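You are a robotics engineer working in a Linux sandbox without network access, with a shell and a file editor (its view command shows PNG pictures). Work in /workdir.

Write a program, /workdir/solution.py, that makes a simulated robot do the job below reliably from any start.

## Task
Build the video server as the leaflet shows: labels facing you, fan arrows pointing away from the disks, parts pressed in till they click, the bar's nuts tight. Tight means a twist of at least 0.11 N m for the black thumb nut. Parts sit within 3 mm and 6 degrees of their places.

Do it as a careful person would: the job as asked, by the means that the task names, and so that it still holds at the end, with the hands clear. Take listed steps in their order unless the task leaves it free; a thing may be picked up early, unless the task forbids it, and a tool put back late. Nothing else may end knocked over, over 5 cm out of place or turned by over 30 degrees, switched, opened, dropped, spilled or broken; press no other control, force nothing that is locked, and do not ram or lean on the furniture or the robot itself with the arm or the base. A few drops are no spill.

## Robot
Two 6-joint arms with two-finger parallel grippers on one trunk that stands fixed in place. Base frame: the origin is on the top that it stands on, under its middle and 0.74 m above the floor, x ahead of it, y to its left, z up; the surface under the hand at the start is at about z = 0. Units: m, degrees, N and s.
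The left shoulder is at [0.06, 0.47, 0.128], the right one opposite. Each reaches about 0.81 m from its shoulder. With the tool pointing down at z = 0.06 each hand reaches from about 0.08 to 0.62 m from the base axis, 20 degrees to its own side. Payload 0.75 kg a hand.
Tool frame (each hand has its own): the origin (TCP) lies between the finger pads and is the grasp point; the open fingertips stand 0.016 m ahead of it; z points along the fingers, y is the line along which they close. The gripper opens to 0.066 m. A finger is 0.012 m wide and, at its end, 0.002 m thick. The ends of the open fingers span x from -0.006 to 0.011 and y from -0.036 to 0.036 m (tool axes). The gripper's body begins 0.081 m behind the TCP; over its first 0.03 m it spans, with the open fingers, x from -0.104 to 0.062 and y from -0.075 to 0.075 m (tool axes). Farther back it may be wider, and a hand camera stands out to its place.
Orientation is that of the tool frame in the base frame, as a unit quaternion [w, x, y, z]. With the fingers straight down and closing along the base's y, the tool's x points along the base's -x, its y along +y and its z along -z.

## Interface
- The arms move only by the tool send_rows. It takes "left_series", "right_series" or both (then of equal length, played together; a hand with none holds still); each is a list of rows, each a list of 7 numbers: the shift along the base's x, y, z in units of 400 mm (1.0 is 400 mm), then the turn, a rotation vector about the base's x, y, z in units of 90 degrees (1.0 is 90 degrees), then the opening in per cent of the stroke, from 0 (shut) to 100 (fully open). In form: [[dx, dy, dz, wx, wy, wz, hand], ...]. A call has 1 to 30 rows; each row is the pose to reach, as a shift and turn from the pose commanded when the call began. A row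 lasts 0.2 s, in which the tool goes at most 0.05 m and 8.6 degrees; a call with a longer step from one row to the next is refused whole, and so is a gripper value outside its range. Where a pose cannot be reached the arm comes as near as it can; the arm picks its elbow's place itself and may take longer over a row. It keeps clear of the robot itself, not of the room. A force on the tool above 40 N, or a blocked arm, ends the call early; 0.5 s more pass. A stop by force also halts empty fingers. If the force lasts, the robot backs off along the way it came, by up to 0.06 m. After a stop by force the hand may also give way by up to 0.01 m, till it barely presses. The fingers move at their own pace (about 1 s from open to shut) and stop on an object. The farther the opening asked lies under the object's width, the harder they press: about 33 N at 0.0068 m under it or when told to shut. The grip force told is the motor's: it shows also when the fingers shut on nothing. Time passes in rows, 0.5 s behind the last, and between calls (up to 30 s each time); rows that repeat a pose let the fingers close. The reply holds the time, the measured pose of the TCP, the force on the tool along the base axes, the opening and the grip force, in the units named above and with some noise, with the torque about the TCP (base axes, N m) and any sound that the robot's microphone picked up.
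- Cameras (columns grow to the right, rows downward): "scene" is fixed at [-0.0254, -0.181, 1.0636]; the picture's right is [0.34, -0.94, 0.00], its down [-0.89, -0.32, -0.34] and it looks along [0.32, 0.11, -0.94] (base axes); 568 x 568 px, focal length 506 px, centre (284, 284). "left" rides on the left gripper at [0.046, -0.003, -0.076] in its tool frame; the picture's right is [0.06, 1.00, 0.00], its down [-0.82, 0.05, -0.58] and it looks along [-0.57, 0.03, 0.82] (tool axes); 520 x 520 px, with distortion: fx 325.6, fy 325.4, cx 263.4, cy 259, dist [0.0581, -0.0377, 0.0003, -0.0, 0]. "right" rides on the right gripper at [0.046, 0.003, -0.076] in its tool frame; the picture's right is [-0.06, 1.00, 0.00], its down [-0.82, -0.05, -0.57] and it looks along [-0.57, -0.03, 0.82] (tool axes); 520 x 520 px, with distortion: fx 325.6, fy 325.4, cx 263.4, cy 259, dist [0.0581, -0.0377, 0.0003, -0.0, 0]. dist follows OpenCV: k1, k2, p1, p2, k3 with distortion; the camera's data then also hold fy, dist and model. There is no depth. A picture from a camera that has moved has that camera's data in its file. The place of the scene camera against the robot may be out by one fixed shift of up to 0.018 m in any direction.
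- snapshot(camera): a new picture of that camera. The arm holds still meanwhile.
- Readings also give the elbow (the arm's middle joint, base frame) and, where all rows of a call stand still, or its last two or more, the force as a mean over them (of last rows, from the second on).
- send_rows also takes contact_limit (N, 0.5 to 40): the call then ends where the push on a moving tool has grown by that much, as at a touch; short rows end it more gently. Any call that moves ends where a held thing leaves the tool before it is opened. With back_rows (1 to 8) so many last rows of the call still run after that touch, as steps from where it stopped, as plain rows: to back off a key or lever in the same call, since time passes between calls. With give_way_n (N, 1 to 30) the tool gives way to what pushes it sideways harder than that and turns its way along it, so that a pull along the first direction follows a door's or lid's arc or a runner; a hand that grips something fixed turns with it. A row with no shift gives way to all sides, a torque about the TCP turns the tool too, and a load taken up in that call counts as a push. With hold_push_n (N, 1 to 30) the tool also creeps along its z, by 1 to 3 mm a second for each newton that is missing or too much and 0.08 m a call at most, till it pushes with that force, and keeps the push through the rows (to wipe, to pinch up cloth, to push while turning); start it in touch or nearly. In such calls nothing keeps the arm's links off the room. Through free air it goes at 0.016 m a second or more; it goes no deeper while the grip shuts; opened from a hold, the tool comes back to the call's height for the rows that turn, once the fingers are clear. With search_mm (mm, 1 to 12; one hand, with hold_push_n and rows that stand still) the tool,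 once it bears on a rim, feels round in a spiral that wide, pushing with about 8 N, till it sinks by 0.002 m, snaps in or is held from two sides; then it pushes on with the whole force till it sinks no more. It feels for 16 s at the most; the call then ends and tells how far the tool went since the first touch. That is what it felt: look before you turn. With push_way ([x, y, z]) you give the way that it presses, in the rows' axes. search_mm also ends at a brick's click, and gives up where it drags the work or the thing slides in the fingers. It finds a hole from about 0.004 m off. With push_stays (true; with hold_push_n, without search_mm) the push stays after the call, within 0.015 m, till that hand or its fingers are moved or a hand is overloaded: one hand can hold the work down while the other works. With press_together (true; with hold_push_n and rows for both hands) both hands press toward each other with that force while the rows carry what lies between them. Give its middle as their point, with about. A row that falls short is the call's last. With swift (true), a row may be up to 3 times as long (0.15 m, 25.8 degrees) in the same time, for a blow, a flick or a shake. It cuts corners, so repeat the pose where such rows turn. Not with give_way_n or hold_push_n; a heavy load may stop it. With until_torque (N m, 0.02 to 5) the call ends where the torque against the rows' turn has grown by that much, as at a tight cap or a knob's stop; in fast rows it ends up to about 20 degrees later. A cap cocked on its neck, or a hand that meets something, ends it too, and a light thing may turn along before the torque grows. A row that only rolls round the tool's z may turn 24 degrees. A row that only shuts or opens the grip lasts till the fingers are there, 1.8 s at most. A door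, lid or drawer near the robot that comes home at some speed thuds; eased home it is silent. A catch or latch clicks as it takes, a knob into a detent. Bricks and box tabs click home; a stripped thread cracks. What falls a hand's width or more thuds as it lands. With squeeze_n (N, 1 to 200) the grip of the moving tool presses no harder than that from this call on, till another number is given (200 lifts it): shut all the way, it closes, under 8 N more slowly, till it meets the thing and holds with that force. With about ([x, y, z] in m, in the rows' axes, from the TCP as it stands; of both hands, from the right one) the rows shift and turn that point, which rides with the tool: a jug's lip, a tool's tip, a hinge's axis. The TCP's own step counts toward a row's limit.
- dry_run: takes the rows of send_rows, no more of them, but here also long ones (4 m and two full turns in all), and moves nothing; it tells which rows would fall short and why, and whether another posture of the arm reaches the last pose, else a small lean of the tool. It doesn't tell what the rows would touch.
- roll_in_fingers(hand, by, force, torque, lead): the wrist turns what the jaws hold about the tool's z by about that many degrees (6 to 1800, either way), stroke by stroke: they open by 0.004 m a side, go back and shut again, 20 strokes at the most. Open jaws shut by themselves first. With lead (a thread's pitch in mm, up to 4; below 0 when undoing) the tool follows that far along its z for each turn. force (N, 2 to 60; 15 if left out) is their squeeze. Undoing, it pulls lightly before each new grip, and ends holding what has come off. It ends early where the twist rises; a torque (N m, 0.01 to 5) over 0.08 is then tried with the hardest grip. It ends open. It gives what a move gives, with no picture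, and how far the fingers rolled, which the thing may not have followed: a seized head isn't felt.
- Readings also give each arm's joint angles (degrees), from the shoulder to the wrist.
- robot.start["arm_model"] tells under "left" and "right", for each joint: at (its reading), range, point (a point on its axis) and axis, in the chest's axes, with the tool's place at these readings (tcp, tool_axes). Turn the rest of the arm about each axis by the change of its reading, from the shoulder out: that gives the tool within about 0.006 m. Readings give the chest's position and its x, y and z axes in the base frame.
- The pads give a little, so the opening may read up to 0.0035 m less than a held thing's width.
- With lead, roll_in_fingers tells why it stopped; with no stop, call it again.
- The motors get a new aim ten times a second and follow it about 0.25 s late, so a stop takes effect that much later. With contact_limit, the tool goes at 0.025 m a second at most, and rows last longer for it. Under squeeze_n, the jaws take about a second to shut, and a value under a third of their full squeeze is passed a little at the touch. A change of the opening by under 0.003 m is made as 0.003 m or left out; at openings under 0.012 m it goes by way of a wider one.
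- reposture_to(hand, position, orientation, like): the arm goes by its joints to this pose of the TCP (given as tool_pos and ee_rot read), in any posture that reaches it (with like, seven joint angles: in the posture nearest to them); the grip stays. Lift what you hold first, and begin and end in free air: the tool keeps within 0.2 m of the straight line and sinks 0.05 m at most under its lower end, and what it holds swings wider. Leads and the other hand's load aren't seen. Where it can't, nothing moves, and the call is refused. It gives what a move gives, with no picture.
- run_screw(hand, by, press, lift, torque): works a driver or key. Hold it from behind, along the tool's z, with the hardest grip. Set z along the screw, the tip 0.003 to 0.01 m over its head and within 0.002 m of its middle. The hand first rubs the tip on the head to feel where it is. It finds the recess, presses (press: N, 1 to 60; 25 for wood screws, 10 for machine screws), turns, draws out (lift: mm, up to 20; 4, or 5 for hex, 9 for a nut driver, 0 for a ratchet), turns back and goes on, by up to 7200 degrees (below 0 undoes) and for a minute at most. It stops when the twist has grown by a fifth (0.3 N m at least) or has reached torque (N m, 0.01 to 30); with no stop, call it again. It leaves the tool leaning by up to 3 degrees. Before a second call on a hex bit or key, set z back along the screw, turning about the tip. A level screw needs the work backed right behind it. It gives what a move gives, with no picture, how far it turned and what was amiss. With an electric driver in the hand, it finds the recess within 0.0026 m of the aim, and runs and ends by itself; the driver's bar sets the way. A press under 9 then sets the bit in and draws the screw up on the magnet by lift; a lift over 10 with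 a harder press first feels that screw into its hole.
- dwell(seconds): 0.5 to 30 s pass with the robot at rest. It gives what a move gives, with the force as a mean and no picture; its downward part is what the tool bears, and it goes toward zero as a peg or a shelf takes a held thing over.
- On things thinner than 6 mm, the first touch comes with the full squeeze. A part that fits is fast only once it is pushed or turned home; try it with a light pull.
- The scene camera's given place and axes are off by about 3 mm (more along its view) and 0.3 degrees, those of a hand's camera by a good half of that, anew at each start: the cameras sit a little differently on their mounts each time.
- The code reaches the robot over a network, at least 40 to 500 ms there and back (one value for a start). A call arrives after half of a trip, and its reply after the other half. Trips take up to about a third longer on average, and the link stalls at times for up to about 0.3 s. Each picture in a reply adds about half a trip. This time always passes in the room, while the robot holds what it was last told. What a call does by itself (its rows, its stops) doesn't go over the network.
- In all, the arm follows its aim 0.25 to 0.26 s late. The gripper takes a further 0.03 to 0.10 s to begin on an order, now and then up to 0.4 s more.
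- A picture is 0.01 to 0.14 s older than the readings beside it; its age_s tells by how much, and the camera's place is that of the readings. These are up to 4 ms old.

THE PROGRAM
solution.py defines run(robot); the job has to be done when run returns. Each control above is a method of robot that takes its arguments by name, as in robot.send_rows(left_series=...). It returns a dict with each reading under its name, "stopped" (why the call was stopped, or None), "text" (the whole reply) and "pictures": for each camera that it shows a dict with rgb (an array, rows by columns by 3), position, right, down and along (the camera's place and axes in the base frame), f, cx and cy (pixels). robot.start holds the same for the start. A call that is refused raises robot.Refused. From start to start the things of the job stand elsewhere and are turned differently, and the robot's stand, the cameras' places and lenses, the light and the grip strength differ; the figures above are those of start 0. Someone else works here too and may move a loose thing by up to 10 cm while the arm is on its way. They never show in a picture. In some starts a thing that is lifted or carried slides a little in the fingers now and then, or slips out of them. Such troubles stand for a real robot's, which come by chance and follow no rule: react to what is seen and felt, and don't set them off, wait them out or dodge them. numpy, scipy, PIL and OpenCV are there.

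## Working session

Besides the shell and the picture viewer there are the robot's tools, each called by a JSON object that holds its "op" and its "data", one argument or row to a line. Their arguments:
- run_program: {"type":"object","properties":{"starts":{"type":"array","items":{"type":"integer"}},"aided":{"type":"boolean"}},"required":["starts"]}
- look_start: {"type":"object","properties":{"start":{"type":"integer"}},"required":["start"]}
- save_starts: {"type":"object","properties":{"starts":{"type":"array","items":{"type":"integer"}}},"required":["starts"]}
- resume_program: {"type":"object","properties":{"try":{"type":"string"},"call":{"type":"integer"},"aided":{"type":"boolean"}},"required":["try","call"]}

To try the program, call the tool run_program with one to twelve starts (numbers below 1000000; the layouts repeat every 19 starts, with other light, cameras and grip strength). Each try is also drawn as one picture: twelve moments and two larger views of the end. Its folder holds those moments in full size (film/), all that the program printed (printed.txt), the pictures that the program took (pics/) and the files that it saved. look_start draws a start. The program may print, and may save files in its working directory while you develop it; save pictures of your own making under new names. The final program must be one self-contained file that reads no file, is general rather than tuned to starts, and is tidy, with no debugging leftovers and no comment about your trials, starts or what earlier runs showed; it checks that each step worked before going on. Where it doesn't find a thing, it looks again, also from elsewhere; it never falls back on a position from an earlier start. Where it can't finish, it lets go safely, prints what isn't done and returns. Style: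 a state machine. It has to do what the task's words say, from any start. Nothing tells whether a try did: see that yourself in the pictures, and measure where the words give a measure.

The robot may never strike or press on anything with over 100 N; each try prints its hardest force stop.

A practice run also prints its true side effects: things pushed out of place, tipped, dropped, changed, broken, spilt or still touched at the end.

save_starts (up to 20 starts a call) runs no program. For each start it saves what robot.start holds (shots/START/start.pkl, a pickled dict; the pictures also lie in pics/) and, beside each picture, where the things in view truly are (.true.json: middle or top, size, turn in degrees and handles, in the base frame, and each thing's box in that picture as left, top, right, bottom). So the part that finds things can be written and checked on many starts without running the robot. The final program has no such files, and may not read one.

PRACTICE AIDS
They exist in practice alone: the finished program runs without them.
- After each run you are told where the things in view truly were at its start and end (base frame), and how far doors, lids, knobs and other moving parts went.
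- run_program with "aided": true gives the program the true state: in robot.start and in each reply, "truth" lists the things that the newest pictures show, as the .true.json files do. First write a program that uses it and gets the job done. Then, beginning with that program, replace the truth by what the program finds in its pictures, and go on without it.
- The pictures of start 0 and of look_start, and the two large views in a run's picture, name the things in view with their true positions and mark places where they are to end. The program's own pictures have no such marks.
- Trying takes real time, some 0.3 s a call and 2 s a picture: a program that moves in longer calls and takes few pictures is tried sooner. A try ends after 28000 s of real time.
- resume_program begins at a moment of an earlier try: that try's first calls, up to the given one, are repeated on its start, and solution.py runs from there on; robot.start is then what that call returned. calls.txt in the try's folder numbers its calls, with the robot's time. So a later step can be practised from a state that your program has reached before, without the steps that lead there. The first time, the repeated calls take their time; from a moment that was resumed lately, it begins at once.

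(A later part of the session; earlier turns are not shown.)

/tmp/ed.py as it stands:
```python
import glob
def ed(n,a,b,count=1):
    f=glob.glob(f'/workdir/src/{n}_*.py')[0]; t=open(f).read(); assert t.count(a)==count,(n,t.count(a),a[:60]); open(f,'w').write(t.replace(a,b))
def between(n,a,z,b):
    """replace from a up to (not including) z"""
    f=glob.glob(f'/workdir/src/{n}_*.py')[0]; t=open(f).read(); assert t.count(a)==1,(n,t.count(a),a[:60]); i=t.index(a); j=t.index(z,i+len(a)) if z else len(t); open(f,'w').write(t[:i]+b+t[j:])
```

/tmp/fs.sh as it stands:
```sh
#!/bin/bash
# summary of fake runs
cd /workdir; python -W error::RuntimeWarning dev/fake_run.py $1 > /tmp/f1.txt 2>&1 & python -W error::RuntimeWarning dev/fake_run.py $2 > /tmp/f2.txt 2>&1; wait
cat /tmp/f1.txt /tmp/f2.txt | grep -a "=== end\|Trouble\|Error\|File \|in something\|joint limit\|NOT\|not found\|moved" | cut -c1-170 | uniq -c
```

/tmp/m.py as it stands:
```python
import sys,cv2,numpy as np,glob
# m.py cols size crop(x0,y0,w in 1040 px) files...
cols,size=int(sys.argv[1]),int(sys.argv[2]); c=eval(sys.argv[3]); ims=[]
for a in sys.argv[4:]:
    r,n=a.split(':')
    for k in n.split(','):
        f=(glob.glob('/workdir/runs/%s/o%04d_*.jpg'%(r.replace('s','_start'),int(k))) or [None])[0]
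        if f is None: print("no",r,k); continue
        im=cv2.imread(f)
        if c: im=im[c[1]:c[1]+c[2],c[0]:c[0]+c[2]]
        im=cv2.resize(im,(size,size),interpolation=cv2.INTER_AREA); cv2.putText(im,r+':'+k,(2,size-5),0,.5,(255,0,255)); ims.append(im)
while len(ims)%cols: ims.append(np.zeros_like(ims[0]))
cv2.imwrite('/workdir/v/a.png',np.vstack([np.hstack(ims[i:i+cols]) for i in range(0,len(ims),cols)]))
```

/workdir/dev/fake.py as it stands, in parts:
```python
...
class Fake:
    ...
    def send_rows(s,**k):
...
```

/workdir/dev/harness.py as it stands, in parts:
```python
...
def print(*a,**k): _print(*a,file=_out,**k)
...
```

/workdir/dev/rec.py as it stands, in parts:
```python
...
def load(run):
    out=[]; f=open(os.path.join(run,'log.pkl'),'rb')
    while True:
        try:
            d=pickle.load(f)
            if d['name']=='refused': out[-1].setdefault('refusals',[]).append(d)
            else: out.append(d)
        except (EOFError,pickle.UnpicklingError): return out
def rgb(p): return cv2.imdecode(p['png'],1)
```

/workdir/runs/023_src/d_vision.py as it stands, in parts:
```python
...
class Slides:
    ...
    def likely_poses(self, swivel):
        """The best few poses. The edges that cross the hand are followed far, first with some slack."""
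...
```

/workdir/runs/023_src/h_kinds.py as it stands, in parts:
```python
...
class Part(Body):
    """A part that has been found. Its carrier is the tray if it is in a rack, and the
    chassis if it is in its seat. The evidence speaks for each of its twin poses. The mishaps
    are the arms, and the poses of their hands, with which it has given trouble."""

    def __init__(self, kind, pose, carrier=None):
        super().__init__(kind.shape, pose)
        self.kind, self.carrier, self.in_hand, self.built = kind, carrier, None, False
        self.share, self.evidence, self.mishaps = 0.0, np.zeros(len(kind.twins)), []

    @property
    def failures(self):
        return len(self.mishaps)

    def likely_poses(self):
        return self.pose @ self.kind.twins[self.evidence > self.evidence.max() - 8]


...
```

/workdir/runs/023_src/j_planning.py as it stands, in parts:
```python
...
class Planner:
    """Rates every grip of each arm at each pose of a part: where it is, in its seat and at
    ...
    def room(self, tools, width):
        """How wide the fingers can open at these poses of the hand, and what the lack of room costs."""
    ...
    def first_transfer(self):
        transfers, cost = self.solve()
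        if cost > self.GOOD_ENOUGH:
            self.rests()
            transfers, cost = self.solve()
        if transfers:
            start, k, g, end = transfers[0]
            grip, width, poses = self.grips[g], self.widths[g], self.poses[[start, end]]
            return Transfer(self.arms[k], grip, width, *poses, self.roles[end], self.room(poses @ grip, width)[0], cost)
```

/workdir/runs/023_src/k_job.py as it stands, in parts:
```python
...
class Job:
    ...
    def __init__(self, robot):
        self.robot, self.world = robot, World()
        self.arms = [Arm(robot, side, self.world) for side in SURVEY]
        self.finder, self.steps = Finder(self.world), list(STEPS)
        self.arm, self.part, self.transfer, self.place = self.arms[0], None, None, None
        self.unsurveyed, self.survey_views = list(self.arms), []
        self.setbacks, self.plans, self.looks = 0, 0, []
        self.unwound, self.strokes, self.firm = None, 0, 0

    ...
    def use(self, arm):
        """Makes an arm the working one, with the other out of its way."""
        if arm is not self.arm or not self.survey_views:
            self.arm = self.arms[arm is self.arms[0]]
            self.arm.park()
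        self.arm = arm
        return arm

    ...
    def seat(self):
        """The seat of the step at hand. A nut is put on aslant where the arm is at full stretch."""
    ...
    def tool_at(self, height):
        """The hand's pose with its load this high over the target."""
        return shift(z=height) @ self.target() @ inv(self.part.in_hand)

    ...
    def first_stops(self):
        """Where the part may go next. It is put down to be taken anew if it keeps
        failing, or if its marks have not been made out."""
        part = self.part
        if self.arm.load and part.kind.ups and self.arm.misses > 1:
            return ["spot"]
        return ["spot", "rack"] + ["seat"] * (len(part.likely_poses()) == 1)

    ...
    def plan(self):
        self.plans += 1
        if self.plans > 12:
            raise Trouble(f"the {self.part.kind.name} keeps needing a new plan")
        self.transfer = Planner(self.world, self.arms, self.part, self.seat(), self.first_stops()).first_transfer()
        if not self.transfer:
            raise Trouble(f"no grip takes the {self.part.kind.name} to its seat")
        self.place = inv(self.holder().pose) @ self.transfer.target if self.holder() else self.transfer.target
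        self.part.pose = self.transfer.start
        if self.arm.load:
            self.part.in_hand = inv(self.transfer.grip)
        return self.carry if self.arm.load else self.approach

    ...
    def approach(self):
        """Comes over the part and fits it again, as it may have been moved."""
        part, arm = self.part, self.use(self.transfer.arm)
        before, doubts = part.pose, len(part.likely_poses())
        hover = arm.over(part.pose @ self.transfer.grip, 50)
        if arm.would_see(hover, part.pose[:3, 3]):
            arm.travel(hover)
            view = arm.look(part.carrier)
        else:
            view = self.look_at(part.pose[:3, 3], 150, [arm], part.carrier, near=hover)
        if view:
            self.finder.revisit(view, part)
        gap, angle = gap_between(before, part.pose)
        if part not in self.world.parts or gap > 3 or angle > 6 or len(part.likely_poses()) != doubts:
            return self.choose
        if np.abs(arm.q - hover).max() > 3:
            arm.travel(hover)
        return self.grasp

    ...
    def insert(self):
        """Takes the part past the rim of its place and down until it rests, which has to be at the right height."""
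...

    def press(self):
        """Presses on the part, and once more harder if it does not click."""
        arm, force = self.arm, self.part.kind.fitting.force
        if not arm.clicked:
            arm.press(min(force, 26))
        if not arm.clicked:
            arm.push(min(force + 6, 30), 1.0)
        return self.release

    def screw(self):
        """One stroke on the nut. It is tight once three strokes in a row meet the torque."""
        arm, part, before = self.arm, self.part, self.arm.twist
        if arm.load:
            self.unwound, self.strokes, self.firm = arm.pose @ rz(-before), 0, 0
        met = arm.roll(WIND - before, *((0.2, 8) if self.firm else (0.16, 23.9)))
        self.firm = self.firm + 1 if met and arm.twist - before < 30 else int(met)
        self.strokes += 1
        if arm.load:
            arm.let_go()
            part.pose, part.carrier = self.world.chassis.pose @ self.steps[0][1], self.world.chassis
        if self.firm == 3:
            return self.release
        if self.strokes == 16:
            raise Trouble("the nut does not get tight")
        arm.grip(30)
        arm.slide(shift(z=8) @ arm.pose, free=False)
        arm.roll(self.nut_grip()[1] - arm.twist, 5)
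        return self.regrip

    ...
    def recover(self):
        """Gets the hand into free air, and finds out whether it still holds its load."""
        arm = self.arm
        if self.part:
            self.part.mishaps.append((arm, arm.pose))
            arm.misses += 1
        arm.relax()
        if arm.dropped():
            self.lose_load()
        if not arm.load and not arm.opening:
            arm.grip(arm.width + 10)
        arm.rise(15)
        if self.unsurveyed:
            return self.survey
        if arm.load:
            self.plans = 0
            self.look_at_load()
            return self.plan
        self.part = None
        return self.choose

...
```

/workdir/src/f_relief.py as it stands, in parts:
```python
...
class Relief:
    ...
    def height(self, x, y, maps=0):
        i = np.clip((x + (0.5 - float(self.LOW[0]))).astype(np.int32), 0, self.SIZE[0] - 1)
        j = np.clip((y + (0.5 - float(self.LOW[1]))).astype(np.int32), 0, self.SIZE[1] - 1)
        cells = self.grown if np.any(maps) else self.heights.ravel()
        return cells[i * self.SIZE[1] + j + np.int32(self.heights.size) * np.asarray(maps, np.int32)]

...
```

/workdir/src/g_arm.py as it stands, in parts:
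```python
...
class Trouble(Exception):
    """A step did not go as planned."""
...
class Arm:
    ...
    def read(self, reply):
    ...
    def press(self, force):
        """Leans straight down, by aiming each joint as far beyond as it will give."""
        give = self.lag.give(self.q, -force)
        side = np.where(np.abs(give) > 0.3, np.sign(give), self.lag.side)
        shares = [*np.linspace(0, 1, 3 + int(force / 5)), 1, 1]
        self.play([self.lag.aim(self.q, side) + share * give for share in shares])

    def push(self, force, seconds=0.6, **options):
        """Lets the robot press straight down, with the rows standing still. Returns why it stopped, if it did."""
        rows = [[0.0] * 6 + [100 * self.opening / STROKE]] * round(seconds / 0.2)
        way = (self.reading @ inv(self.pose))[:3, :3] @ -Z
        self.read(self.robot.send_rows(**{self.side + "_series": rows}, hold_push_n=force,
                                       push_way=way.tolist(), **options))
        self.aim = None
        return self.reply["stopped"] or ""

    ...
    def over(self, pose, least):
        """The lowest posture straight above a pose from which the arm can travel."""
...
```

```bash
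cd /workdir; python /tmp/m.py 3 430 "(240,280,560)" 023s84:167,185,194,229,239,365; grep -n "def memory_shape" -A14 src/c_models.py; grep -n -i "memory" src/c_models.py | head
```

```text
88:def memory_shape():
89-    solids = [box((-0.8, 0.8), (-34, 34), (-11, 15), LEAF),
90-              *(box((-0.8, 0.8), around(y, 0.02), (-15, 15), (130, 140, 120)) for y in (-34, 34))]
91-    contacts = box((-0.8, 0.8), (-33.9, 33.9), (-15, -11), GOLD)
92-    chips = [box((-2, 2), around(y * 15.5, 9.8), (-4.1, 5.1), BLACK) for y in (-1.5, -0.5, 0.5, 1.5)]
93-    return Shape(solids, 1.5, [contacts, *chips], [box((-0.85, -0.8), (-29.5, 0.6), (5.3, 14.2), WHITE)])
94-
95-
96-def card_shape():
97-    solids = [box((-0.8, 0.8), (-46, 46), (-21, 26), PURPLE), box((-0.8, 0.8), (-46, 46), (-26, -21), GOLD)]
98-    solids += [box((-5, 5), around(side * 27, 13.8), (-1.2, 11.2), (165, 130, 40)) for side in (-1, 1)]
99-    chips = [box((-2, 2), around(y * 23.8, 10), (-15.7, -6.6), BLACK) for y in (-1.5, -0.5, 0.5, 1.5)]
100-    return Shape(solids, 1.5, chips, [box((-0.85, -0.8), (-42, -15), (15, 24), WHITE)])
101-
102-
17:MEMORY_XS, CARD_X, POWER_X = (-16.0, 12.0), 42.0, 78.0
22:MEMORY_RACKS, CARD_RACK, BAR_RACK = ((-55, -305), (-13, -305)), (32, -310), (10, 205)
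51:    for x, length in (*((x, 68) for x in MEMORY_XS), (CARD_X, 92)):
74:    for rack in MEMORY_RACKS:
88:def memory_shape():
136:MEMORY, CARD, POWER, FAN, SINK, BAR = (
137:    memory_shape(), card_shape(), power_shape(), fan_shape(), sink_shape(), bar_shape())
```

View /workdir/v/a.png

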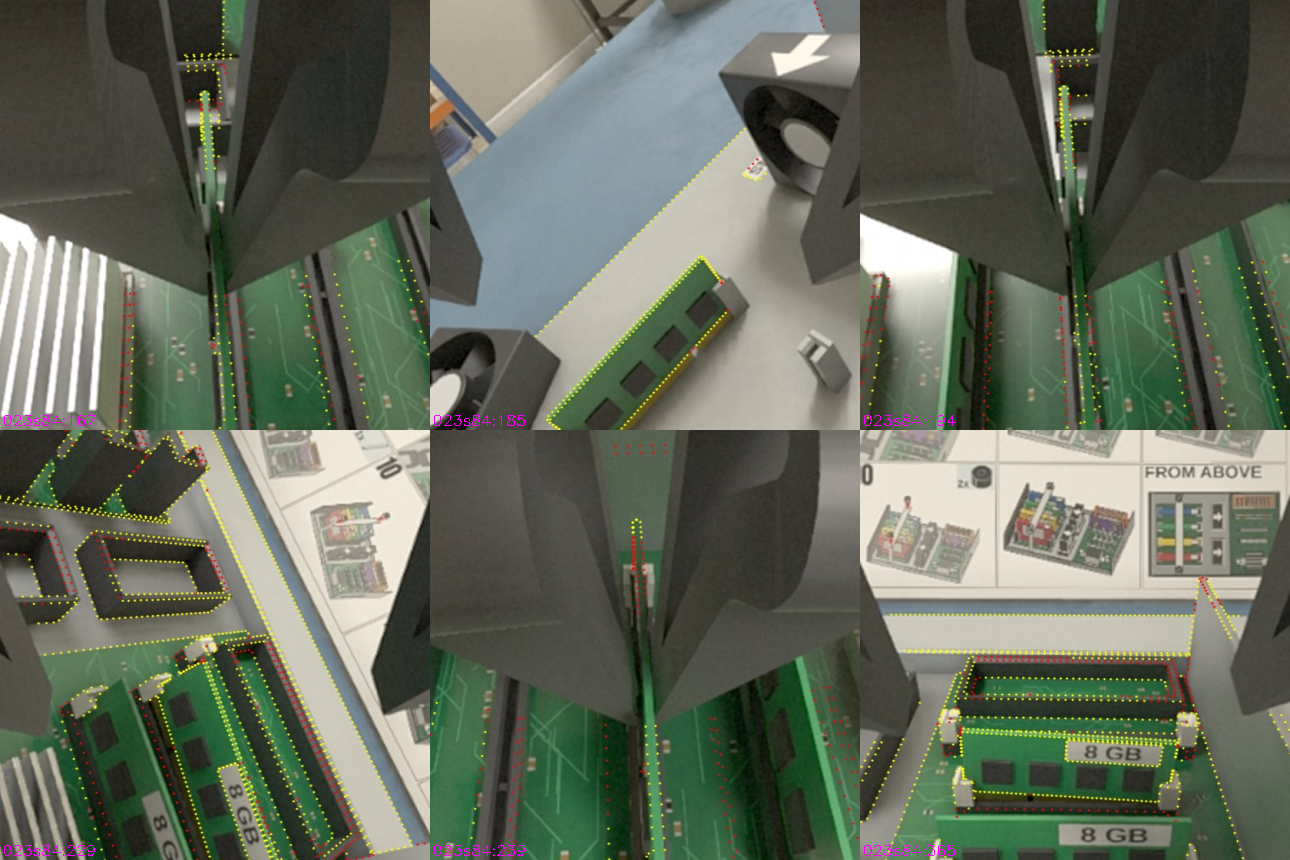

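```bash
cd /workdir; for d in runs/01[89]_start* runs/02[03]_start*; do awk -v d=$(basename $d) '/ plan  /{k=$0; sub(/.* plan +/,"",k); split(k,a," "); kind=a[1]} / insert /{for(i=1;i<=NF;i++) if($i=="height") h=$(i+1); n0=$1} / press /{for(i=1;i<=NF;i++) if($i=="height") g=$(i+1); s=$0; sub(/.*clicked/,"",s); if(kind=="memory"||kind=="camera") print d,kind,$1,$1-n0,h,g,s}' $d/out.txt; done | awk '{ if ($4!=1 || $7!="True") print; else {n++; s+=$5; t+=$6} } END {print n, s/n, t/n}' | cut -c1-110; sed -n 49,60p src/c_models.py; python - <<'E'
import sys; sys.path.insert(0,'/workdir/dev')
from rec import load
L=load('/workdir/runs/023_start84')
for e in L[176:180]+L[215:223]:
    r=e['reply']; print(e['n'],e['name'],r.get('time_s'),r.get('right_tool_pos'),r.get('right_ft_force'),r.get('right_moment'),r.get('right_width'),r.get('heard'),r.get('stopped'))
E
```

```text
018_start31 memory 173 2 6.9 -0.5  True F [0.5, 1.3, 29.2]
018_start31 memory 206 2 7.4 -0.3  True F [1.9, 1.2, 28.4]
018_start33 memory 216 2 6.1 -0.9  True F [1.1, 2.3, 29.8]
018_start33 memory 286 2 7.7 0.3  True F [1.6, 2.1, 26.6]
020_start68 memory 211 2 6.9 0.3  True F [-0.3, -1.3, 27.4]
020_start68 memory 269 2 7.0 0.8  True F [0.0, 0.3, 28.2]
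020_start73 memory 203 2 6.8 -0.3  True F [0.7, 2.5, 28.7]
020_start74 memory 207 2 7.1 -0.2  True F [0.9, 2.7, 28.4]
020_start74 memory 236 2 7.7 0.2  True F [0.1, 1.6, 29.7]
020_start75 memory 392 2 6.4 -0.6  True F [2.3, 3.5, 28.8]
020_start75 memory 416 2 6.5 -0.7  True F [1.7, 2.2, 28.4]
023_start74 memory 178 2 7.5 0.5  True F [2.1, 2.2, 28.6]
023_start84 memory 220 2 8.0 5.3  False F [-6.7, -9.3, 22.3]
023_start84 memory 281 2 4.5 -0.6  False F [1.9, 2.8, 27.4]
023_start84 memory 355 2 9.6 5.9  False F [5.4, -7.9, 27.6]
023_start85 memory 197 2 6.8 -0.5  True F [0.2, 0.9, 31.0]
023_start85 memory 226 2 7.1 0.3  True F [1.7, 2.3, 30.1]
19 7.41053 1.29474
                   box(around(side * 98.4, 2), (-148, 150), (BOARD_TOP, 27.9), STEEL)]
        plain.append(rod(stud, 8.9, (FLOOR, POST_TOP - 0.1), (90, 110, 95)))
    for x, length in (*((x, 68) for x in MEMORY_XS), (CARD_X, 92)):
        solids.append(box(around(x, 8.1), around(PCB_Y, length), (PCB, 24), BLACK))
        solids += channels(x, PCB_Y, length + 5.8, 7.3, 6, (PCB, 34.8), 2, WHITE)
    solids += walls(around(POWER_X, 32.5), around(PCB_Y, 97.5), (PCB, 27.8), 3, BLACK)
    for x in FAN_XS:
        solids += walls(around(x, 65.9), around(FAN_Y, 30.8), (FLOOR, 30.9), 2.6, BLACK)
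    for x in DISK_XS:
        solids += [box(around(x, 10.5), (DISK_Y - 39, DISK_Y - 6), (PCB, 23), BLACK),
                   box(around(x, 9.5), (DISK_Y + 0.4, DISK_Y + 40), (PCB, 22.6), BLACK)]
        solids += channels(x, DISK_Y, 106, 20.7, 12.8, (PCB, 56), 2.6, BLACK)
176 reposture_to 269.8 [0.3183, -0.0556, 0.0574] [2.3, 3.2, 3.9] [-0.15, 0.15, 0.02] 0.0025 None None
177 reposture_to 270.7 [0.3189, -0.0559, 0.0525] [-0.3, -0.8, 8.3] [-0.29, 0.08, 0.03] 0.0025 None None
178 send_rows 272.9 [0.3183, -0.0556, 0.0466] [-0.4, -0.9, 13.1] [0.0, -0.12, 0.06] 0.0025 snap None
179 send_rows 273.9 [0.3183, -0.0556, 0.0467] [3.0, 5.9, -2.1] [0.07, 0.17, 0.01] 0.0025 None None
215 reposture_to 316.5 [0.3461, -0.0578, 0.0594] [-1.9, -4.2, 2.0] [-0.21, 0.17, 0.03] 0.0025 None None
216 reposture_to 317.3 [0.3463, -0.0578, 0.0576] [-7.2, -9.1, 0.5] [-0.16, -0.04, 0.05] 0.0025 None None
217 reposture_to 318.2 [0.3468, -0.0579, 0.0561] [-3.7, -4.4, 3.3] [0.28, -0.06, -0.06] 0.0025 None None
218 reposture_to 319.0 [0.3473, -0.0578, 0.0523] [-0.7, 1.0, 7.7] [-0.24, 0.2, 0.01] 0.0025 None None
219 send_rows 321.2 [0.3473, -0.0574, 0.0506] [3.0, 3.9, 20.5] [-0.36, 0.1, 0.03] 0.0025 None None
220 send_rows 322.9 [0.3471, -0.0576, 0.0496] [-6.7, -9.3, 22.3] [0.04, 0.04, 0.0] 0.0025 None None
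221 reposture_to 323.8 [0.347, -0.0575, 0.0498] [-1.3, -1.8, -3.6] [0.22, -0.1, -0.05] 0.0025 None None
222 send_rows 325.2 [0.3469, -0.0577, 0.0498] [-2.1, -2.8, -1.2] [0.22, -0.19, 0.0] 0.0125 None None
```

```bash
cd /workdir; python - <<'E'
import sys; sys.path.insert(0,'/workdir/dev')
from rec import load
import numpy as np
for run,ns in (('018_start31',(173,206)),('018_start33',(216,286)),('020_start68',(211,269)),('020_start74',(207,236)),('023_start85',(197,226)),('023_start84',(220,355))):
    L=load('/workdir/runs/'+run)
    for n in ns:
        side='left' if 'left_series' in L[n]['args'] else 'right'
        es=[e for e in L if n-2<=e['n']<=n+1]
        z0=es[0]['reply'][side+'_tool_pos'][2]
        print(run,n,side[0],L[n]['args'].get('hold_push_n'),' | '.join('%.1f %s'%(1e3*(e['reply'][side+'_tool_pos'][2]-z0),np.round(e['reply'][side+'_ft_force']).astype(int)) for e in es))
print([l for l in L[220]['reply']['text'].split('\n') if not l.startswith(('left','right','chest'))])
E
grep -n "Fitting(" src/h_kinds.py | cut -c1-150
```

```text
018_start31 173 r 24 0.0 [0 0 8] | -3.0 [ 2  5 17] | -7.4 [ 0  1 29] | -7.2 [1 2 0]
018_start31 206 r 24 0.0 [1 0 8] | -2.9 [ 2  2 17] | -7.7 [ 2  1 28] | -7.5 [2 4 0]
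018_start33 216 r 24 0.0 [1 0 9] | -2.6 [ 2  1 14] | -7.0 [ 1  2 30] | -6.6 [-3 -4 -3]
018_start33 286 r 24 0.0 [ 1  0 11] | -2.4 [ 3  6 20] | -7.3 [ 2  2 27] | -7.1 [4 5 3]
020_start68 211 r 24 0.0 [0 0 9] | -2.4 [ 0 -1 15] | -6.6 [ 0 -1 27] | -6.5 [2 2 0]
020_start68 269 r 24 0.0 [ 2  1 10] | -2.1 [ 2  2 18] | -6.2 [ 0  0 28] | -6.1 [0 0 1]
020_start74 207 r 24 0.0 [1 0 8] | -4.4 [ 4  8 13] | -7.3 [ 1  3 28] | -7.2 [2 5 0]
020_start74 236 r 24 0.0 [1 0 7] | -3.3 [ 1  1 17] | -7.5 [ 0  2 30] | -7.3 [ 1  4 -1]
023_start85 197 r 24 0.0 [1 2 7] | -2.9 [ 0  0 17] | -7.3 [ 0  1 31] | -7.0 [2 4 0]
023_start85 226 r 24 0.0 [-1  1 10] | -2.2 [ 3  3 18] | -6.8 [ 2  2 30] | -6.6 [3 4 1]
023_start84 220 r 24 0.0 [-1  1  8] | -1.7 [ 3  4 20] | -2.7 [-7 -9 22] | -2.5 [-1 -2 -4]
023_start84 355 l 24 0.0 [ 1 -1 10] | -1.9 [ 5 -7 21] | -3.7 [ 5 -8 28] | -3.4 [-5  9 -6]
['time_s: 322.9']
59:    return Kind(name + " disk", DISKS[name], DISK_COLOURS[name], [Hold(X, 15, (0, 0, 30))], Fitting(32.3, 2.1, 32, 25),
63:HEAT_SINK = Kind("heat sink", SINK, (95, 92, 88), [Hold(X, 40, (0, 0, 6))], Fitting(4.4, 0, 0, 20),
68:                Fitting(9, 4, 18, 55), (X, -Z), ROUND_TURNS,
70:MEMORY_MODULE = Kind("memory module", MEMORY, LEAF, [Hold(X, 4, (0, 0, 5))], Fitting(17.1, 5.8, 18, 20),
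72:POWER_CARD = Kind("camera power card", CARD, PURPLE, [Hold(X, 1.6, (0, 0, 12))], Fitting(17.1, 6.2, 20, 20),
77:                    Fitting(10.1, 5.6, 18, 50), FACES, twins=BRICK_TURNS, weight=1.2, least_share=0.6)
82:                Fitting(15.1, 0.9, 22, 50), FACES, twins=SQUARE_TURNS, weight=0.5, least_share=0.55)
83:CLAMP_BAR = Kind("disk clamp bar", BAR, (170, 170, 160), [Hold(Y, 18, (0, 0, 4), span=20)], Fitting(14.1, 0, 0, 20),
85:THUMB_NUT = Kind("thumb nut", NUT, BLACK, [Hold(Y, 19.5, (0, 0, 4.5), span=45, aside=0.5)], Fitting(8.4, 4.6, 0, 1),
```

```bash
cd /workdir; python - <<'E'
import sys; sys.path.insert(0,'/workdir/dev')
from rec import load,rgb
import numpy as np,cv2
L=load('/workdir/runs/023_start84'); ims=[]
for n,c in ((229,(260,385)),(365,(255,330)),(363,(255,330)),(367,(255,330))):
    for e in L:
        if e['n']==n and e['reply']['pictures']:
            p=list(e['reply']['pictures'].values())[0]; im=rgb(p)[::-1,::-1,::-1]
            im=cv2.getRectSubPix(np.ascontiguousarray(im),(200,160),c); im=cv2.resize(im,None,fx=3.3,fy=3.3,interpolation=cv2.INTER_CUBIC); ims.append((255*(im/255.)**.6).astype(np.uint8)); print(n)
while len(ims)<4: ims.append(ims[0]*0)
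cv2.imwrite('v/a.png',np.vstack([np.hstack(ims[:2]),np.hstack(ims[2:4])]))
E
```

```text
229
365
367
```

View /workdir/v/a.png

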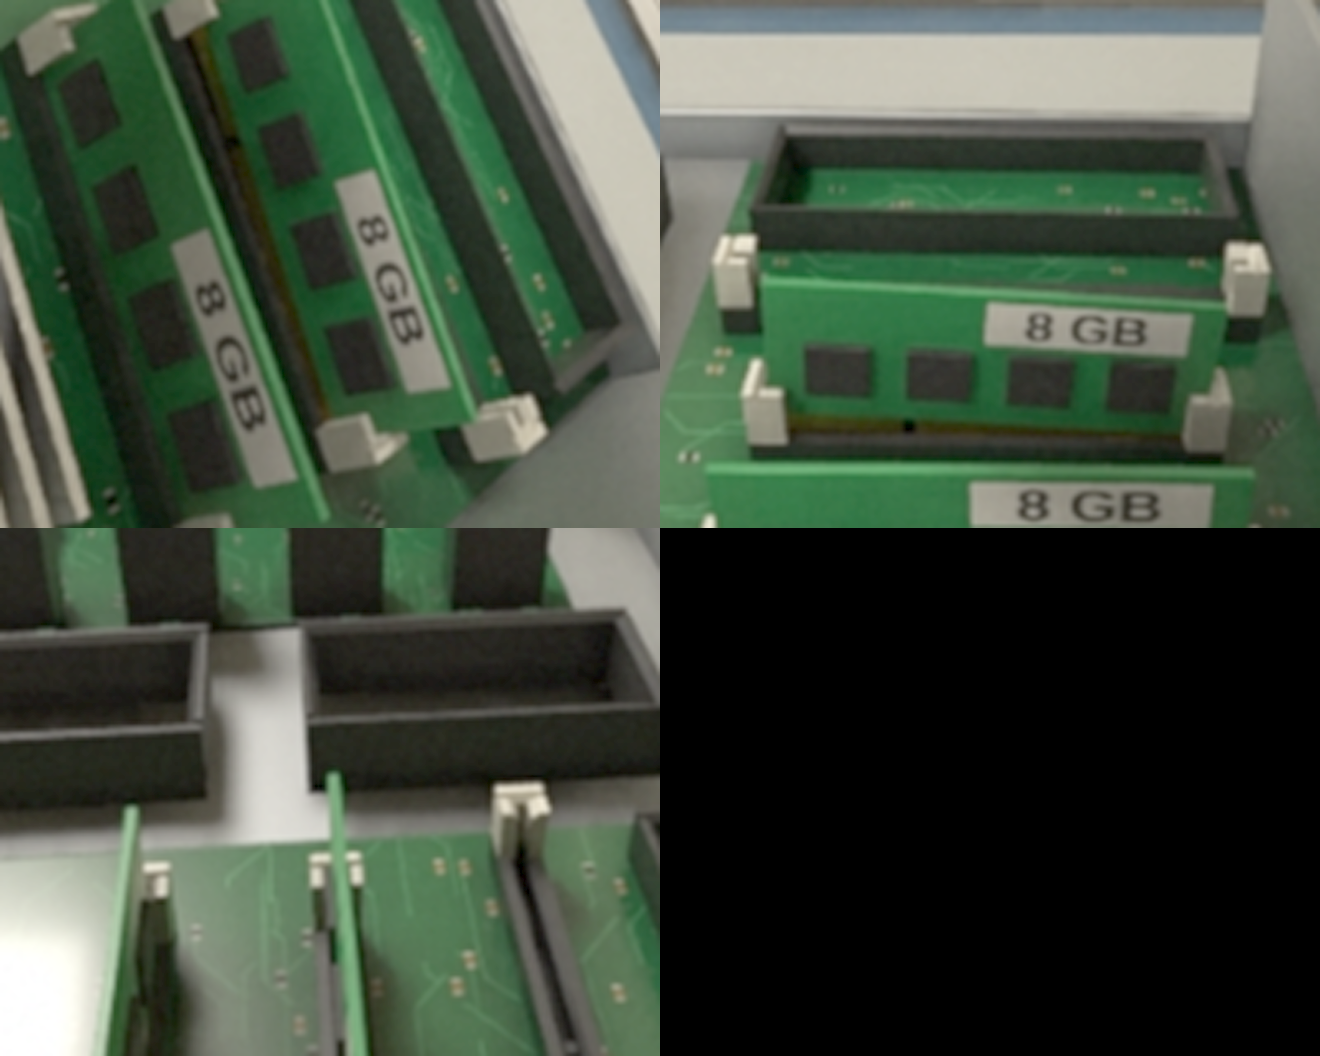

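```bash
cd /workdir; cat > dev/t_x.py <<'E'
import numpy as np
def run(robot):
    p0=np.array(robot.start['right_tool_pos'])
    def show(name,r):
        print(name,((np.array(r['right_tool_pos'])-p0)*1e3).round(1),r['right_ft_force'],r['right_moment'],r.get('heard'),r['stopped']); return r.get('heard')
    def row(d=(0,0,0),w=(0,0,0)): return [*(np.array(d)/400).tolist(),*(np.array(w)/90).tolist(),0]
    def push(f,rows,**k): return robot.send_rows(right_series=rows,hold_push_n=f,push_way=[0,0,-1],**k)
    for name,f,rows,k in STEPS(row):
        if show(name,push(f,rows,**k) if f else robot.send_rows(right_series=rows)): break
E
cat > solution.py <<'E'
exec(open('/workdir/dev/t_x.py').read())
def STEPS(row): return [('push24',24,[row()]*5,{}),('push24',24,[row()]*5,{}),('push30',30,[row()]*8,{}),
  ('rock-',24,[row(w=(-a,0,0)) for a in (1,2,3,3,3,3)],{}),('rock-',24,[row(w=(-a,0,0)) for a in (1,2,3,3,3,3)],{}),('rock+',24,[row(w=(a,0,0)) for a in (2,4,6,8,9,9,9)],{})]
E
```

```text
(no output)
```

{"op": "resume_program", "data": {
  "try": "023_start84",
  "call": 220
}}

```text
start 84: the program ran to its end; ended at 328 s after 3 calls; force stops 0; side effects: nvr memory0 is still touched; picture: runs/026_start84/film.png
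truly, at the start (base frame, m): disk clamp bar middle [0.345, 0.235, 0.02], turned -90.0 degrees; heat sink middle [0.463, -0.208, 0.022], turned -111.0 degrees; red disk drive middle [0.33, 0.335, 0.046], turned -90.0 degrees; yellow disk drive middle [0.42, 0.335, 0.046], turned -90.0 degrees; green disk drive middle [0.285, 0.335, 0.046], turned -90.0 degrees; blue disk drive middle [0.375, 0.335, 0.046], turned -90.0 degrees; black thumb nut middle [0.499, 0.178, 0.014], turned 93.0 degrees; case fan middle [0.28, -0.175, 0.038], turned -90.0 degrees; black thumb nut middle [0.629, 0.241, 0.006], turned 6.0 degrees; case fan middle [0.223, -0.343, 0.021], turned -124.0 degrees; push pin middle [0.09, -0.162, 0.007], turned 175.0 degrees; memory module middle [0.28, -0.275, 0.023], turned -90.0 degrees; memory module middle [0.322, -0.275, 0.023], turned -90.0 degrees; camera power card middle [0.367, -0.28, 0.034], turned -90.0 degrees; power module middle [0.32, -0.379, 0.013], turned 7.0 degrees; video server chassis middle [0.335, 0.033, 0.058], turned -90.0 degrees
truly, at the end (base frame, m): disk clamp bar middle [0.345, 0.235, 0.02], turned -90.0 degrees; heat sink middle [0.271, -0.06, 0.034], turned -90.0 degrees; red disk drive middle [0.329, 0.335, 0.046], turned -90.0 degrees; yellow disk drive middle [0.419, 0.335, 0.046], turned -90.0 degrees; green disk drive middle [0.284, 0.335, 0.046], turned -90.0 degrees; blue disk drive middle [0.374, 0.335, 0.046], turned -90.0 degrees; black thumb nut middle [0.499, 0.178, 0.014], turned 93.0 degrees; case fan middle [0.28, -0.175, 0.038], turned -90.0 degrees; push pin middle [0.271, -0.024, 0.03], turned 71.0 degrees; black thumb nut middle [0.629, 0.241, 0.006], turned 6.0 degrees; case fan middle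 [0.223, -0.343, 0.021], turned -120.0 degrees; memory module middle [0.347, -0.06, 0.033], turned -90.0 degrees; memory module middle [0.319, -0.06, 0.033], turned -90.0 degrees; camera power card middle [0.367, -0.28, 0.034], turned -90.0 degrees; power module middle [0.32, -0.379, 0.013], turned 7.0 degrees; video server kit board middle [0.355, 0.03, 0.017], turned -90.0 degrees
push24 [ 0.1  0.  -0.4] [-4.6, -6.0, 28.1] [-0.34, 0.31, -0.01] None None
push24 [-0.1  0.5 -0.4] [-4.9, -7.7, 26.2] [-0.16, 0.16, -0.03] None None
push30 [ 0.1  1.  -6.4] [0.8, 1.9, 34.4] [-0.4, 0.3, -0.04] snap None
```

```bash
cd /workdir; cat > /tmp/raw.py <<'E'
import sys; sys.path.insert(0,'/workdir/dev')
from rec import load
import numpy as np
L=load('/workdir/runs/'+sys.argv[1]); a,b=map(int,sys.argv[2:4]); s=sys.argv[4] if len(sys.argv)>4 else 'right'
for e in L:
    r=e['reply']
    if a<=e['n']<=b and s+'_tool_pos' in r: print(e['n'],e['name'][:4],r.get('time_s'),(np.array(r[s+'_tool_pos'])*1e3).round(1),r[s+'_ft_force'],r[s+'_width'],r.get('heard') or '',(r.get('stopped') or '')[:60])
E
python /tmp/raw.py 023_start84 221 250; python /tmp/m.py 3 430 None 023s84:231,239,290
```

```text
221 repo 323.8 [347.  -57.5  49.8] [-1.3, -1.8, -3.6] 0.0025  
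222 send 325.2 [346.9 -57.7  49.8] [-2.1, -2.8, -1.2] 0.0125  
223 send 326.6 [347.5 -56.7  89. ] [2.1, 4.0, -5.3] 0.0125  
224 send 328.1 [347.7 -56.6  89.7] [3.6, 4.2, -3.8] 0.066  
226 send 329.6 [347.6 -56.8  90.5] [0.1, -0.2, -0.5] 0.066  
227 send 330.8 [347.9 -56.6 105.8] [2.7, 3.2, -6.7] 0.066  
228 send 333.6 [292.8 -39.1 102.2] [0.6, 0.1, 2.7] 0.066  
230 send 339.9 [347.6 -62.4 104. ] [4.0, 6.1, -4.3] 0.066  
232 send 341.7 [348.  -62.1 105.4] [7.0, 10.2, -1.1] 0.0118  
233 repo 342.6 [348.  -62.3 104.9] [3.1, 5.8, 2.8] 0.0118  
234 repo 343.4 [348.7 -63.5  87.1] [0.8, 2.2, 2.8] 0.0118  
235 repo 344.3 [347.4 -63.6  68.7] [0.3, 0.6, 4.4] 0.0118  
236 repo 345.1 [347.3 -63.1  50.1] [0.5, 1.1, 3.9] 0.0118  
237 send 346.2 [347.8 -63.5  49.9] [-0.7, 0.8, 5.8] 0.0025  
238 send 348.8 [341.9 -62.2  65.6] [0.9, 2.9, -5.3] 0.0025  
240 repo 350.4 [345.1 -62.7  63. ] [-3.4, -4.4, 2.7] 0.0025  
241 repo 351.2 [345.8 -61.5  64.7] [-5.0, -6.7, -2.3] 0.0025  
242 repo 352.1 [346.3 -61.   65.8] [1.7, 2.1, -5.6] 0.0025  
243 repo 352.9 [347.1 -60.6  66.5] [10.0, 14.7, -1.9] 0.0025  
244 repo 353.7 [346.8 -61.1  67.6] [10.6, 14.6, -1.6] 0.0025  
245 repo 354.6 [346.8 -61.2  68. ] [1.4, 3.2, 3.2] 0.0025  
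246 repo 355.4 [347.  -61.6  64.3] [-6.9, -10.4, -0.4] 0.0025  
247 repo 356.3 [347.  -61.4  62.5] [2.1, 2.7, 3.6] 0.0025  
248 repo 357.1 [346.9 -61.6  61.5] [0.8, 1.9, 7.4] 0.0025  
249 repo 358.0 [347.2 -61.2  61.3] [1.8, 1.9, 6.9] 0.0025  
250 repo 358.8 [347.  -61.6  61.7] [-2.7, -5.4, -1.1] 0.0025  
```

View /workdir/v/a.png

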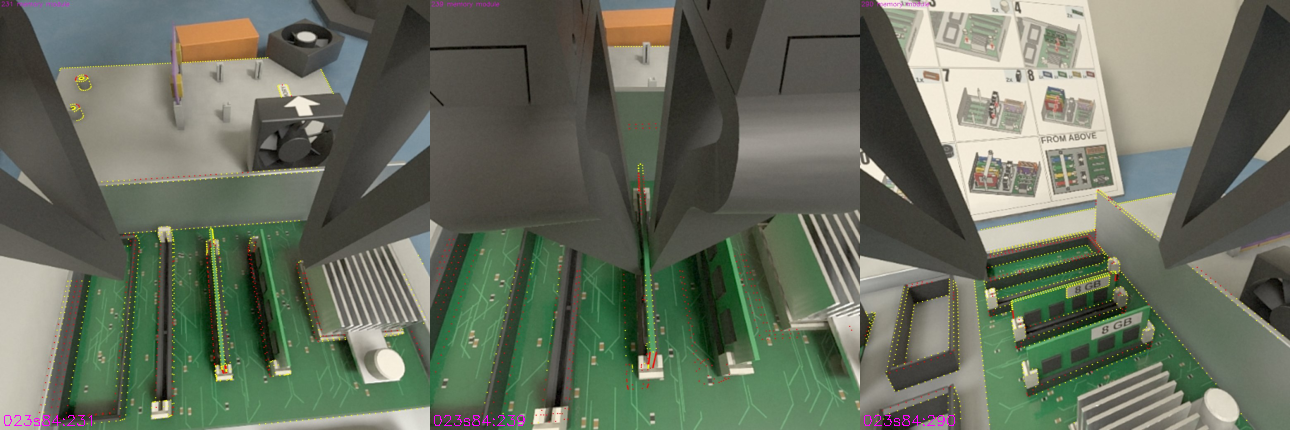

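```bash
cd /workdir; cat > /tmp/e3.py <<'E'
exec(open('/tmp/ed.py').read())
between('k','    def press(self):','    def screw(self):','''    def press(self):
        """Presses on the part, harder and harder until it clicks. In the end it is rocked, as it may be wedged."""
        arm, force = self.arm, self.part.kind.fitting.force
        if not arm.clicked:
            arm.press(min(force, 26))
        if not arm.clicked:
            arm.push(min(force + 6, 30), 1.0)
        for rock in (0, 2, 4):
            if not arm.clicked and self.height() > 0.4 * self.part.kind.fitting.end - 1:
                arm.push(30, 2.4, rock)
        return self.release

''')
between('g','    def push(self','        way = ','''    def push(self, force, seconds=0.6, rock=0, **options):
        """Lets the robot press straight down, while the hand stands still or rocks to and fro
        by some degrees. Returns why it stopped, if it did."""
        rows = [[0.0, 0.0, 0.0, *(self.reading[:3, 1] * rock * np.sin(phase) / 90).tolist(), 100 * self.opening / STROKE]
                for phase in np.linspace(0, 2 * np.pi, round(seconds / 0.2))]
''')
ed('k','''        self.transfer = Planner(self.world, self.arms, self.part, self.seat(), self.first_stops()).first_transfer()
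        if not self.transfer:
            raise Trouble(f"no grip takes the {self.part.kind.name} to its seat")
''','''        self.transfer = Planner(self.world, self.arms, self.part, self.seat(), self.first_stops()).first_transfer()
''')
ed('j','''        if transfers:
            start, k, g, end = transfers[0]
            grip, width, poses = self.grips[g], self.widths[g], self.poses[[start, end]]
            return Transfer(self.arms[k], grip, width, *poses, self.roles[end], self.room(poses @ grip, width)[0], cost)
''','''        if not transfers:
            raise Trouble(f"no grip takes the {self.kind.name} to its seat")
        start, k, g, end = transfers[0]
        grip, width, poses = self.grips[g], self.widths[g], self.poses[[start, end]]
        return Transfer(self.arms[k], grip, width, *poses, self.roles[end], self.room(poses @ grip, width)[0], cost)
''')
ed('k','self.part.mishaps.append((arm, arm.pose))','self.part.mishaps.append((arm, self.intent))')
ed('k','''        self.setbacks, self.plans, self.looks = 0, 0, []
''','''        self.setbacks, self.plans, self.looks, self.intent = 0, 0, [], np.eye(4)
''')
ed('k','''        before, doubts = part.pose, len(part.likely_poses())
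        hover = arm.over(part.pose @ self.transfer.grip, 50)
''','''        before, doubts, self.intent = part.pose, len(part.likely_poses()), part.pose @ self.transfer.grip
        hover = arm.over(self.intent, 50)
''')
ed('k','''        arm = self.arm
        goal = self.tool_at(15''','''        arm, self.intent = self.arm, self.tool_at(0)
        goal = self.tool_at(15''')
ed('h','''are the arms, and the poses of their hands, with which it has given trouble''','''are the arms, and the poses meant for their hands, with which it has given trouble''')
E
python /tmp/e3.py; cat dev/fake_run.py; grep -n "truth\|def __init__" dev/fake.py | head
```

```text
import sys,time,traceback
exec(open('/workdir/dev/lib.py').read()); exec(open('/workdir/dev/fake.py').read()); exec(open('/workdir/dev/devjob.py').read())
instrument(Job,lambda j:j.robot.t)
for s in map(int,sys.argv[1:]):
    print('=== start',s); R=Fake(s); t0=time.process_time(); job=Job(R)
    try: job.run()
    except Exception: print(traceback.format_exc())
    print('=== end',s,'sim %.0f cpu %.0f rss %.0f done %d setbacks %d'%(R.t,time.process_time()-t0-R.cpu,rss(),len(R.done),job.setbacks))
41:    def __init__(s,start=0,log=print):
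```

```bash
cd /workdir; sed -n 1,75p dev/fake.py | cut -c1-220
```

```text
def rest(w,k,P):
    import types; return w.settled(k,P,types.SimpleNamespace(pose=shift(z=5000)@P))
"""A crude stand-in for the robot (kinematics, lag, grasping, rendered pictures), to catch plain bugs."""
import pickle,json,glob,time
KINDS={k.name:k for k,_ in STEPS}
def true_things(start):
    T=[]
    for f in glob.glob(f'/workdir/shots/{start%19}/pics/*.true.json'):
        for t in json.load(open(f))['things']:
            c=np.array(t['centre'])*1e3
            if not any(n==t['name'] and norm(c-d)<3 for n,d,*_ in T): T.append((t['name'],c,t.get('yaw'),t.get('tilt')))
    o=[c for n,c,*_ in T if n=='disk clamp bar'][0]-[10,205,20]; o[2]=0
    return o,[(n,c-o,y,t) for n,c,y,t in T]
def true_world(s,rng,fill=True):
    w=World(); w.unsurveyed=[]; o,T=true_things(s); w.stand.pose=shift(-o[0],-o[1],0)
    try: w.leaflet.pose=pickle.load(open(f'/tmp/leaflet{s%19}.pkl','rb'))
    except Exception: w.leaflet.pose=shift(215,10,0)
    for n,c,y,t in T:
        k=KINDS.get(n.replace(' drive','').replace('black ',''))
        if k is None: continue
        if k.racks and k is not PUSH_PIN:
            r=min(k.racks,key=lambda r:norm(r[:3,3]-c)); w.parts.append(Part(k,r@k.twins[rng.integers(len(k.twins))],w.tray)); continue
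        if k is PUSH_PIN: A=rz(y+180*rng.integers(2))@upright(X)
        elif t<45: A=rz(y+90)@(rx(180) if k is POWER_MODULE and rng.random()<.5 else np.eye(4))
        elif k is CASE_FAN: A=rz(y)@upright(-Y)@ry(90*rng.integers(4))
        else: A=rz(y+90+180*rng.integers(2))@upright(X)
        w.parts.append(Part(k,rest(w,k,placed(A,c))))
    if fill:
        for k,n in (collections.Counter(k for k,_ in STEPS)-collections.Counter(p.kind for p in w.parts)).items():
            for _ in range(n):
                while True:
                    if k.racks and k is not PUSH_PIN:
                        P=k.racks[rng.integers(len(k.racks))]
                        if all(norm(P[:3,3]-p.pose[:3,3])>20 for p in w.parts): w.parts.append(Part(k,P.copy(),w.tray)); break
                        continue
                    c=np.array([rng.uniform(100,170),rng.uniform(-350,-170) if k is not THUMB_NUT else rng.uniform(170,350),0])
                    if w.relief().height(c[0:1],c[1:2],5)[0]<=18: w.parts.append(Part(k,rest(w,k,placed(rz(rng.uniform(0,360))@upright(X if k is PUSH_PIN else -Y if k is CASE_FAN else Z),c)))); break
    return w
class Fake:
    class Refused(Exception): pass
    def __init__(s,start=0,log=print):
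        s.rng=rng=np.random.default_rng(start); s.log=log
        s.start=pickle.load(open(f'/workdir/shots/{start%19}/start.pkl','rb')); s.t=0; s.world=true_world(start,rng); s.base=s.world.stand.pose; s.cpu=0
        s.A={}
        for side in ('left','right'):
            w,x,y,z=s.start[side+'_ee_rot']; T=shift(*1000*np.array(s.start[side+'_tool_pos'])); T[:3,:3]=Rotation.from_quat([x,y,z,w]).as_matrix()
            a=s.A[side]=type('A',(),{})(); a.chain=Chain(side); a.q=a.chain.joints(T); a.lag=Lag(a.chain); a.cmd=a.chain.tool(a.lag.aim(a.q)); a.mount=inv(T)@camera_pose(s.start['pictures'][side]); a.w=66.
            a.off=rng.normal(size=6)*1.3; a.held=None; a.side=side
        s.quiet=0; s.turned={}; s.done=set(); s.heard=None
    def true(s,a): return s.base@a.chain.tool(a.q+a.off)
    def reply(s,stopped=None):
        r=dict(pictures={},stopped=stopped,text='',time_s=round(s.t,1))
        if s.heard: r['heard']=s.heard; s.heard=None
        for side,a in s.A.items():
            T=a.chain.tool(a.q); x,y,z,w=Rotation.from_matrix(T[:3,:3]).as_quat(); r[side+'_tool_pos']=list(T[:3,3]/1000); r[side+'_ee_rot']=[w,x,y,z]; r[side+'_width']=(a.w-.6*(a.held is not None))/1000
            r[side+'_joint angles']=list(np.insert(a.q,2,0)); r[side+'_ft_force']=[0,0,0]
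        return r
    def seat_of(s,p):
        for i,(k,seat) in enumerate(STEPS):
            if k is p.kind and norm(seat[:2,3]-p.pose[:2,3])<4 and p.pose[2,3]<seat[2,3]+k.fitting.entry+1: return i,seat
        for r in p.kind.racks:
            if norm(r[:2,3]-p.pose[:2,3])<4 and p.pose[2,3]<r[2,3]+p.kind.fitting.entry+1: return None,r
        return None,None
    def go(s,a,cmd,extra=0):
        aim=a.chain.joints(cmd); assert np.isfinite(aim).all(),'unreachable'
        if ((aim<a.chain.LOW-1.5)|(aim>a.chain.HIGH+1.5)).any(): s.log('   FAKE: joint limit',a.side,aim.round())
        a.cmd=cmd; a.lag.weight=a.held.kind.weight if a.held else 0
        mid=2*aim-a.lag.aim(aim); mid=aim-(a.lag.aim(mid)-mid); band=np.abs(a.lag.aim(mid,np.ones(6))-a.lag.aim(mid))*(1+.15*s.rng.normal(size=6))
        q0=a.q; a.q=np.clip(a.q,mid-band,mid+band); p=a.held
        if p:
            if p.kind is THUMB_NUT and p in s.turned:
                s.turned[p]+=(a.q[5]-q0[5])*a.chain.sign; p.pose=placed(p.pose,np.r_[p.pose[:2,3],110-4.7*min(s.turned[p]/2100,1)]); return
            i,seat=s.seat_of(p); old=p.pose; p.pose=s.true(a)@a.rel
            rest=seat[2,3]+p.kind.fitting.end*(i is not None) if seat is not None else 0
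            if seat is not None and old[2,3]<rest+.7 and p.pose[2,3]<rest and p.kind is not THUMB_NUT:
```

```bash
cd /workdir; sed -i 's/job=Job(R)$/job=Job(R); import os; job.steps=job.steps[int(os.environ.get("SKIP",0)):int(os.environ.get("UPTO",99))]/' dev/fake_run.py; SKIP=6 UPTO=9 /tmp/fs.sh "5" "18"; grep -a "plan \|Trouble" /tmp/f1.txt /tmp/f2.txt -h | cut -c1-170 | head -30
```

```text
     10 Trouble in plan: no grip takes the power module to its seat
      1 === end 5 sim 134 cpu 17 rss 496 done 0 setbacks 10
      2 Trouble in approach: there is no clear way
      1 === end 18 sim 240 cpu 16 rss 470 done 3 setbacks 0
   0   90.4 cpu  0.7 l plan     
Trouble in plan: no grip takes the power module to its seat
   0   98.9 cpu  0.5 r plan     
Trouble in plan: no grip takes the power module to its seat
   0  102.6 cpu  0.7 r plan     
Trouble in plan: no grip takes the power module to its seat
   0  106.3 cpu  0.6 r plan     
Trouble in plan: no grip takes the power module to its seat
   0  110.0 cpu  0.6 r plan     
Trouble in plan: no grip takes the power module to its seat
   0  113.7 cpu  0.7 r plan     
Trouble in plan: no grip takes the power module to its seat
   0  117.4 cpu  0.5 r plan     
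Trouble in plan: no grip takes the power module to its seat
   0  121.1 cpu  0.6 r plan     
Trouble in plan: no grip takes the power module to its seat
   0  124.8 cpu  0.7 r plan     
Trouble in plan: no grip takes the power module to its seat
   0  128.5 cpu  0.6 r plan     
Trouble in plan: no grip takes the power module to its seat
   0   55.3 cpu  0.6 r plan     power module right w46 ->spot [ 240. -360.   46.] cost 19.1 tilt 45/45 q [[-2, 45, 72, 37, 88, 51], [21, 13, 118, -73, 25, 99]]
   0   74.7 cpu  0.0 r plan     power module right w26 ->seat [ 78. -90.  41.] cost 8.2 tilt 53/38 q [[-11, 28, 99, 61, 63, -120], [37, 17, 110, 50, 38, 92]]
Trouble in approach: there is no clear way
   0   81.9 cpu  0.0 r plan     power module right w26 ->seat [ 78. -90.  41.] cost 14.2 tilt 53/38 q [[-11, 29, 99, 61, 63, -120], [37, 17, 110, 50, 38, 92]]
Trouble in approach: there is no clear way
   0   87.3 cpu  0.4 r plan     power module right w26 ->spot [ 240. -360.   23.] cost 11.3 tilt 45/45 q [[-9, 27, 98, 53, 60, 67], [21, 16, 119, -80, 24, 107]]
   0  113.6 cpu  0.0 r plan     power module right w26 ->seat [ 78. -90.  41.] cost 0.4 tilt 8/8 q [[12, 26, 89, -5, 56, 30], [47, 24, 88, 5, 60, -44]]
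   0  137.6 cpu  0.6 r plan     case fan right w60 ->spot [ 220. -440.   13.] cost 16.4 tilt 0/0 q [[42, 41, 65, -1, 72, -47], [1, 28, 88, -1, 61, 2]]
   0  155.5 cpu  0.0 r plan     case fan right w60 ->seat [42. -6. 46.] cost 9.3 tilt 53/38 q [[22, 40, 84, -48, 83, 132], [49, 21, 102, 44, 33, 107]]
   0  184.5 cpu  0.7 r plan     case fan right w60 ->spot [ 220. -360.   30.] cost 14.6 tilt 30/53 q [[29, 11, 122, -29, 63, -43], [-9, 39, 80, 46, 87, -127]]
```

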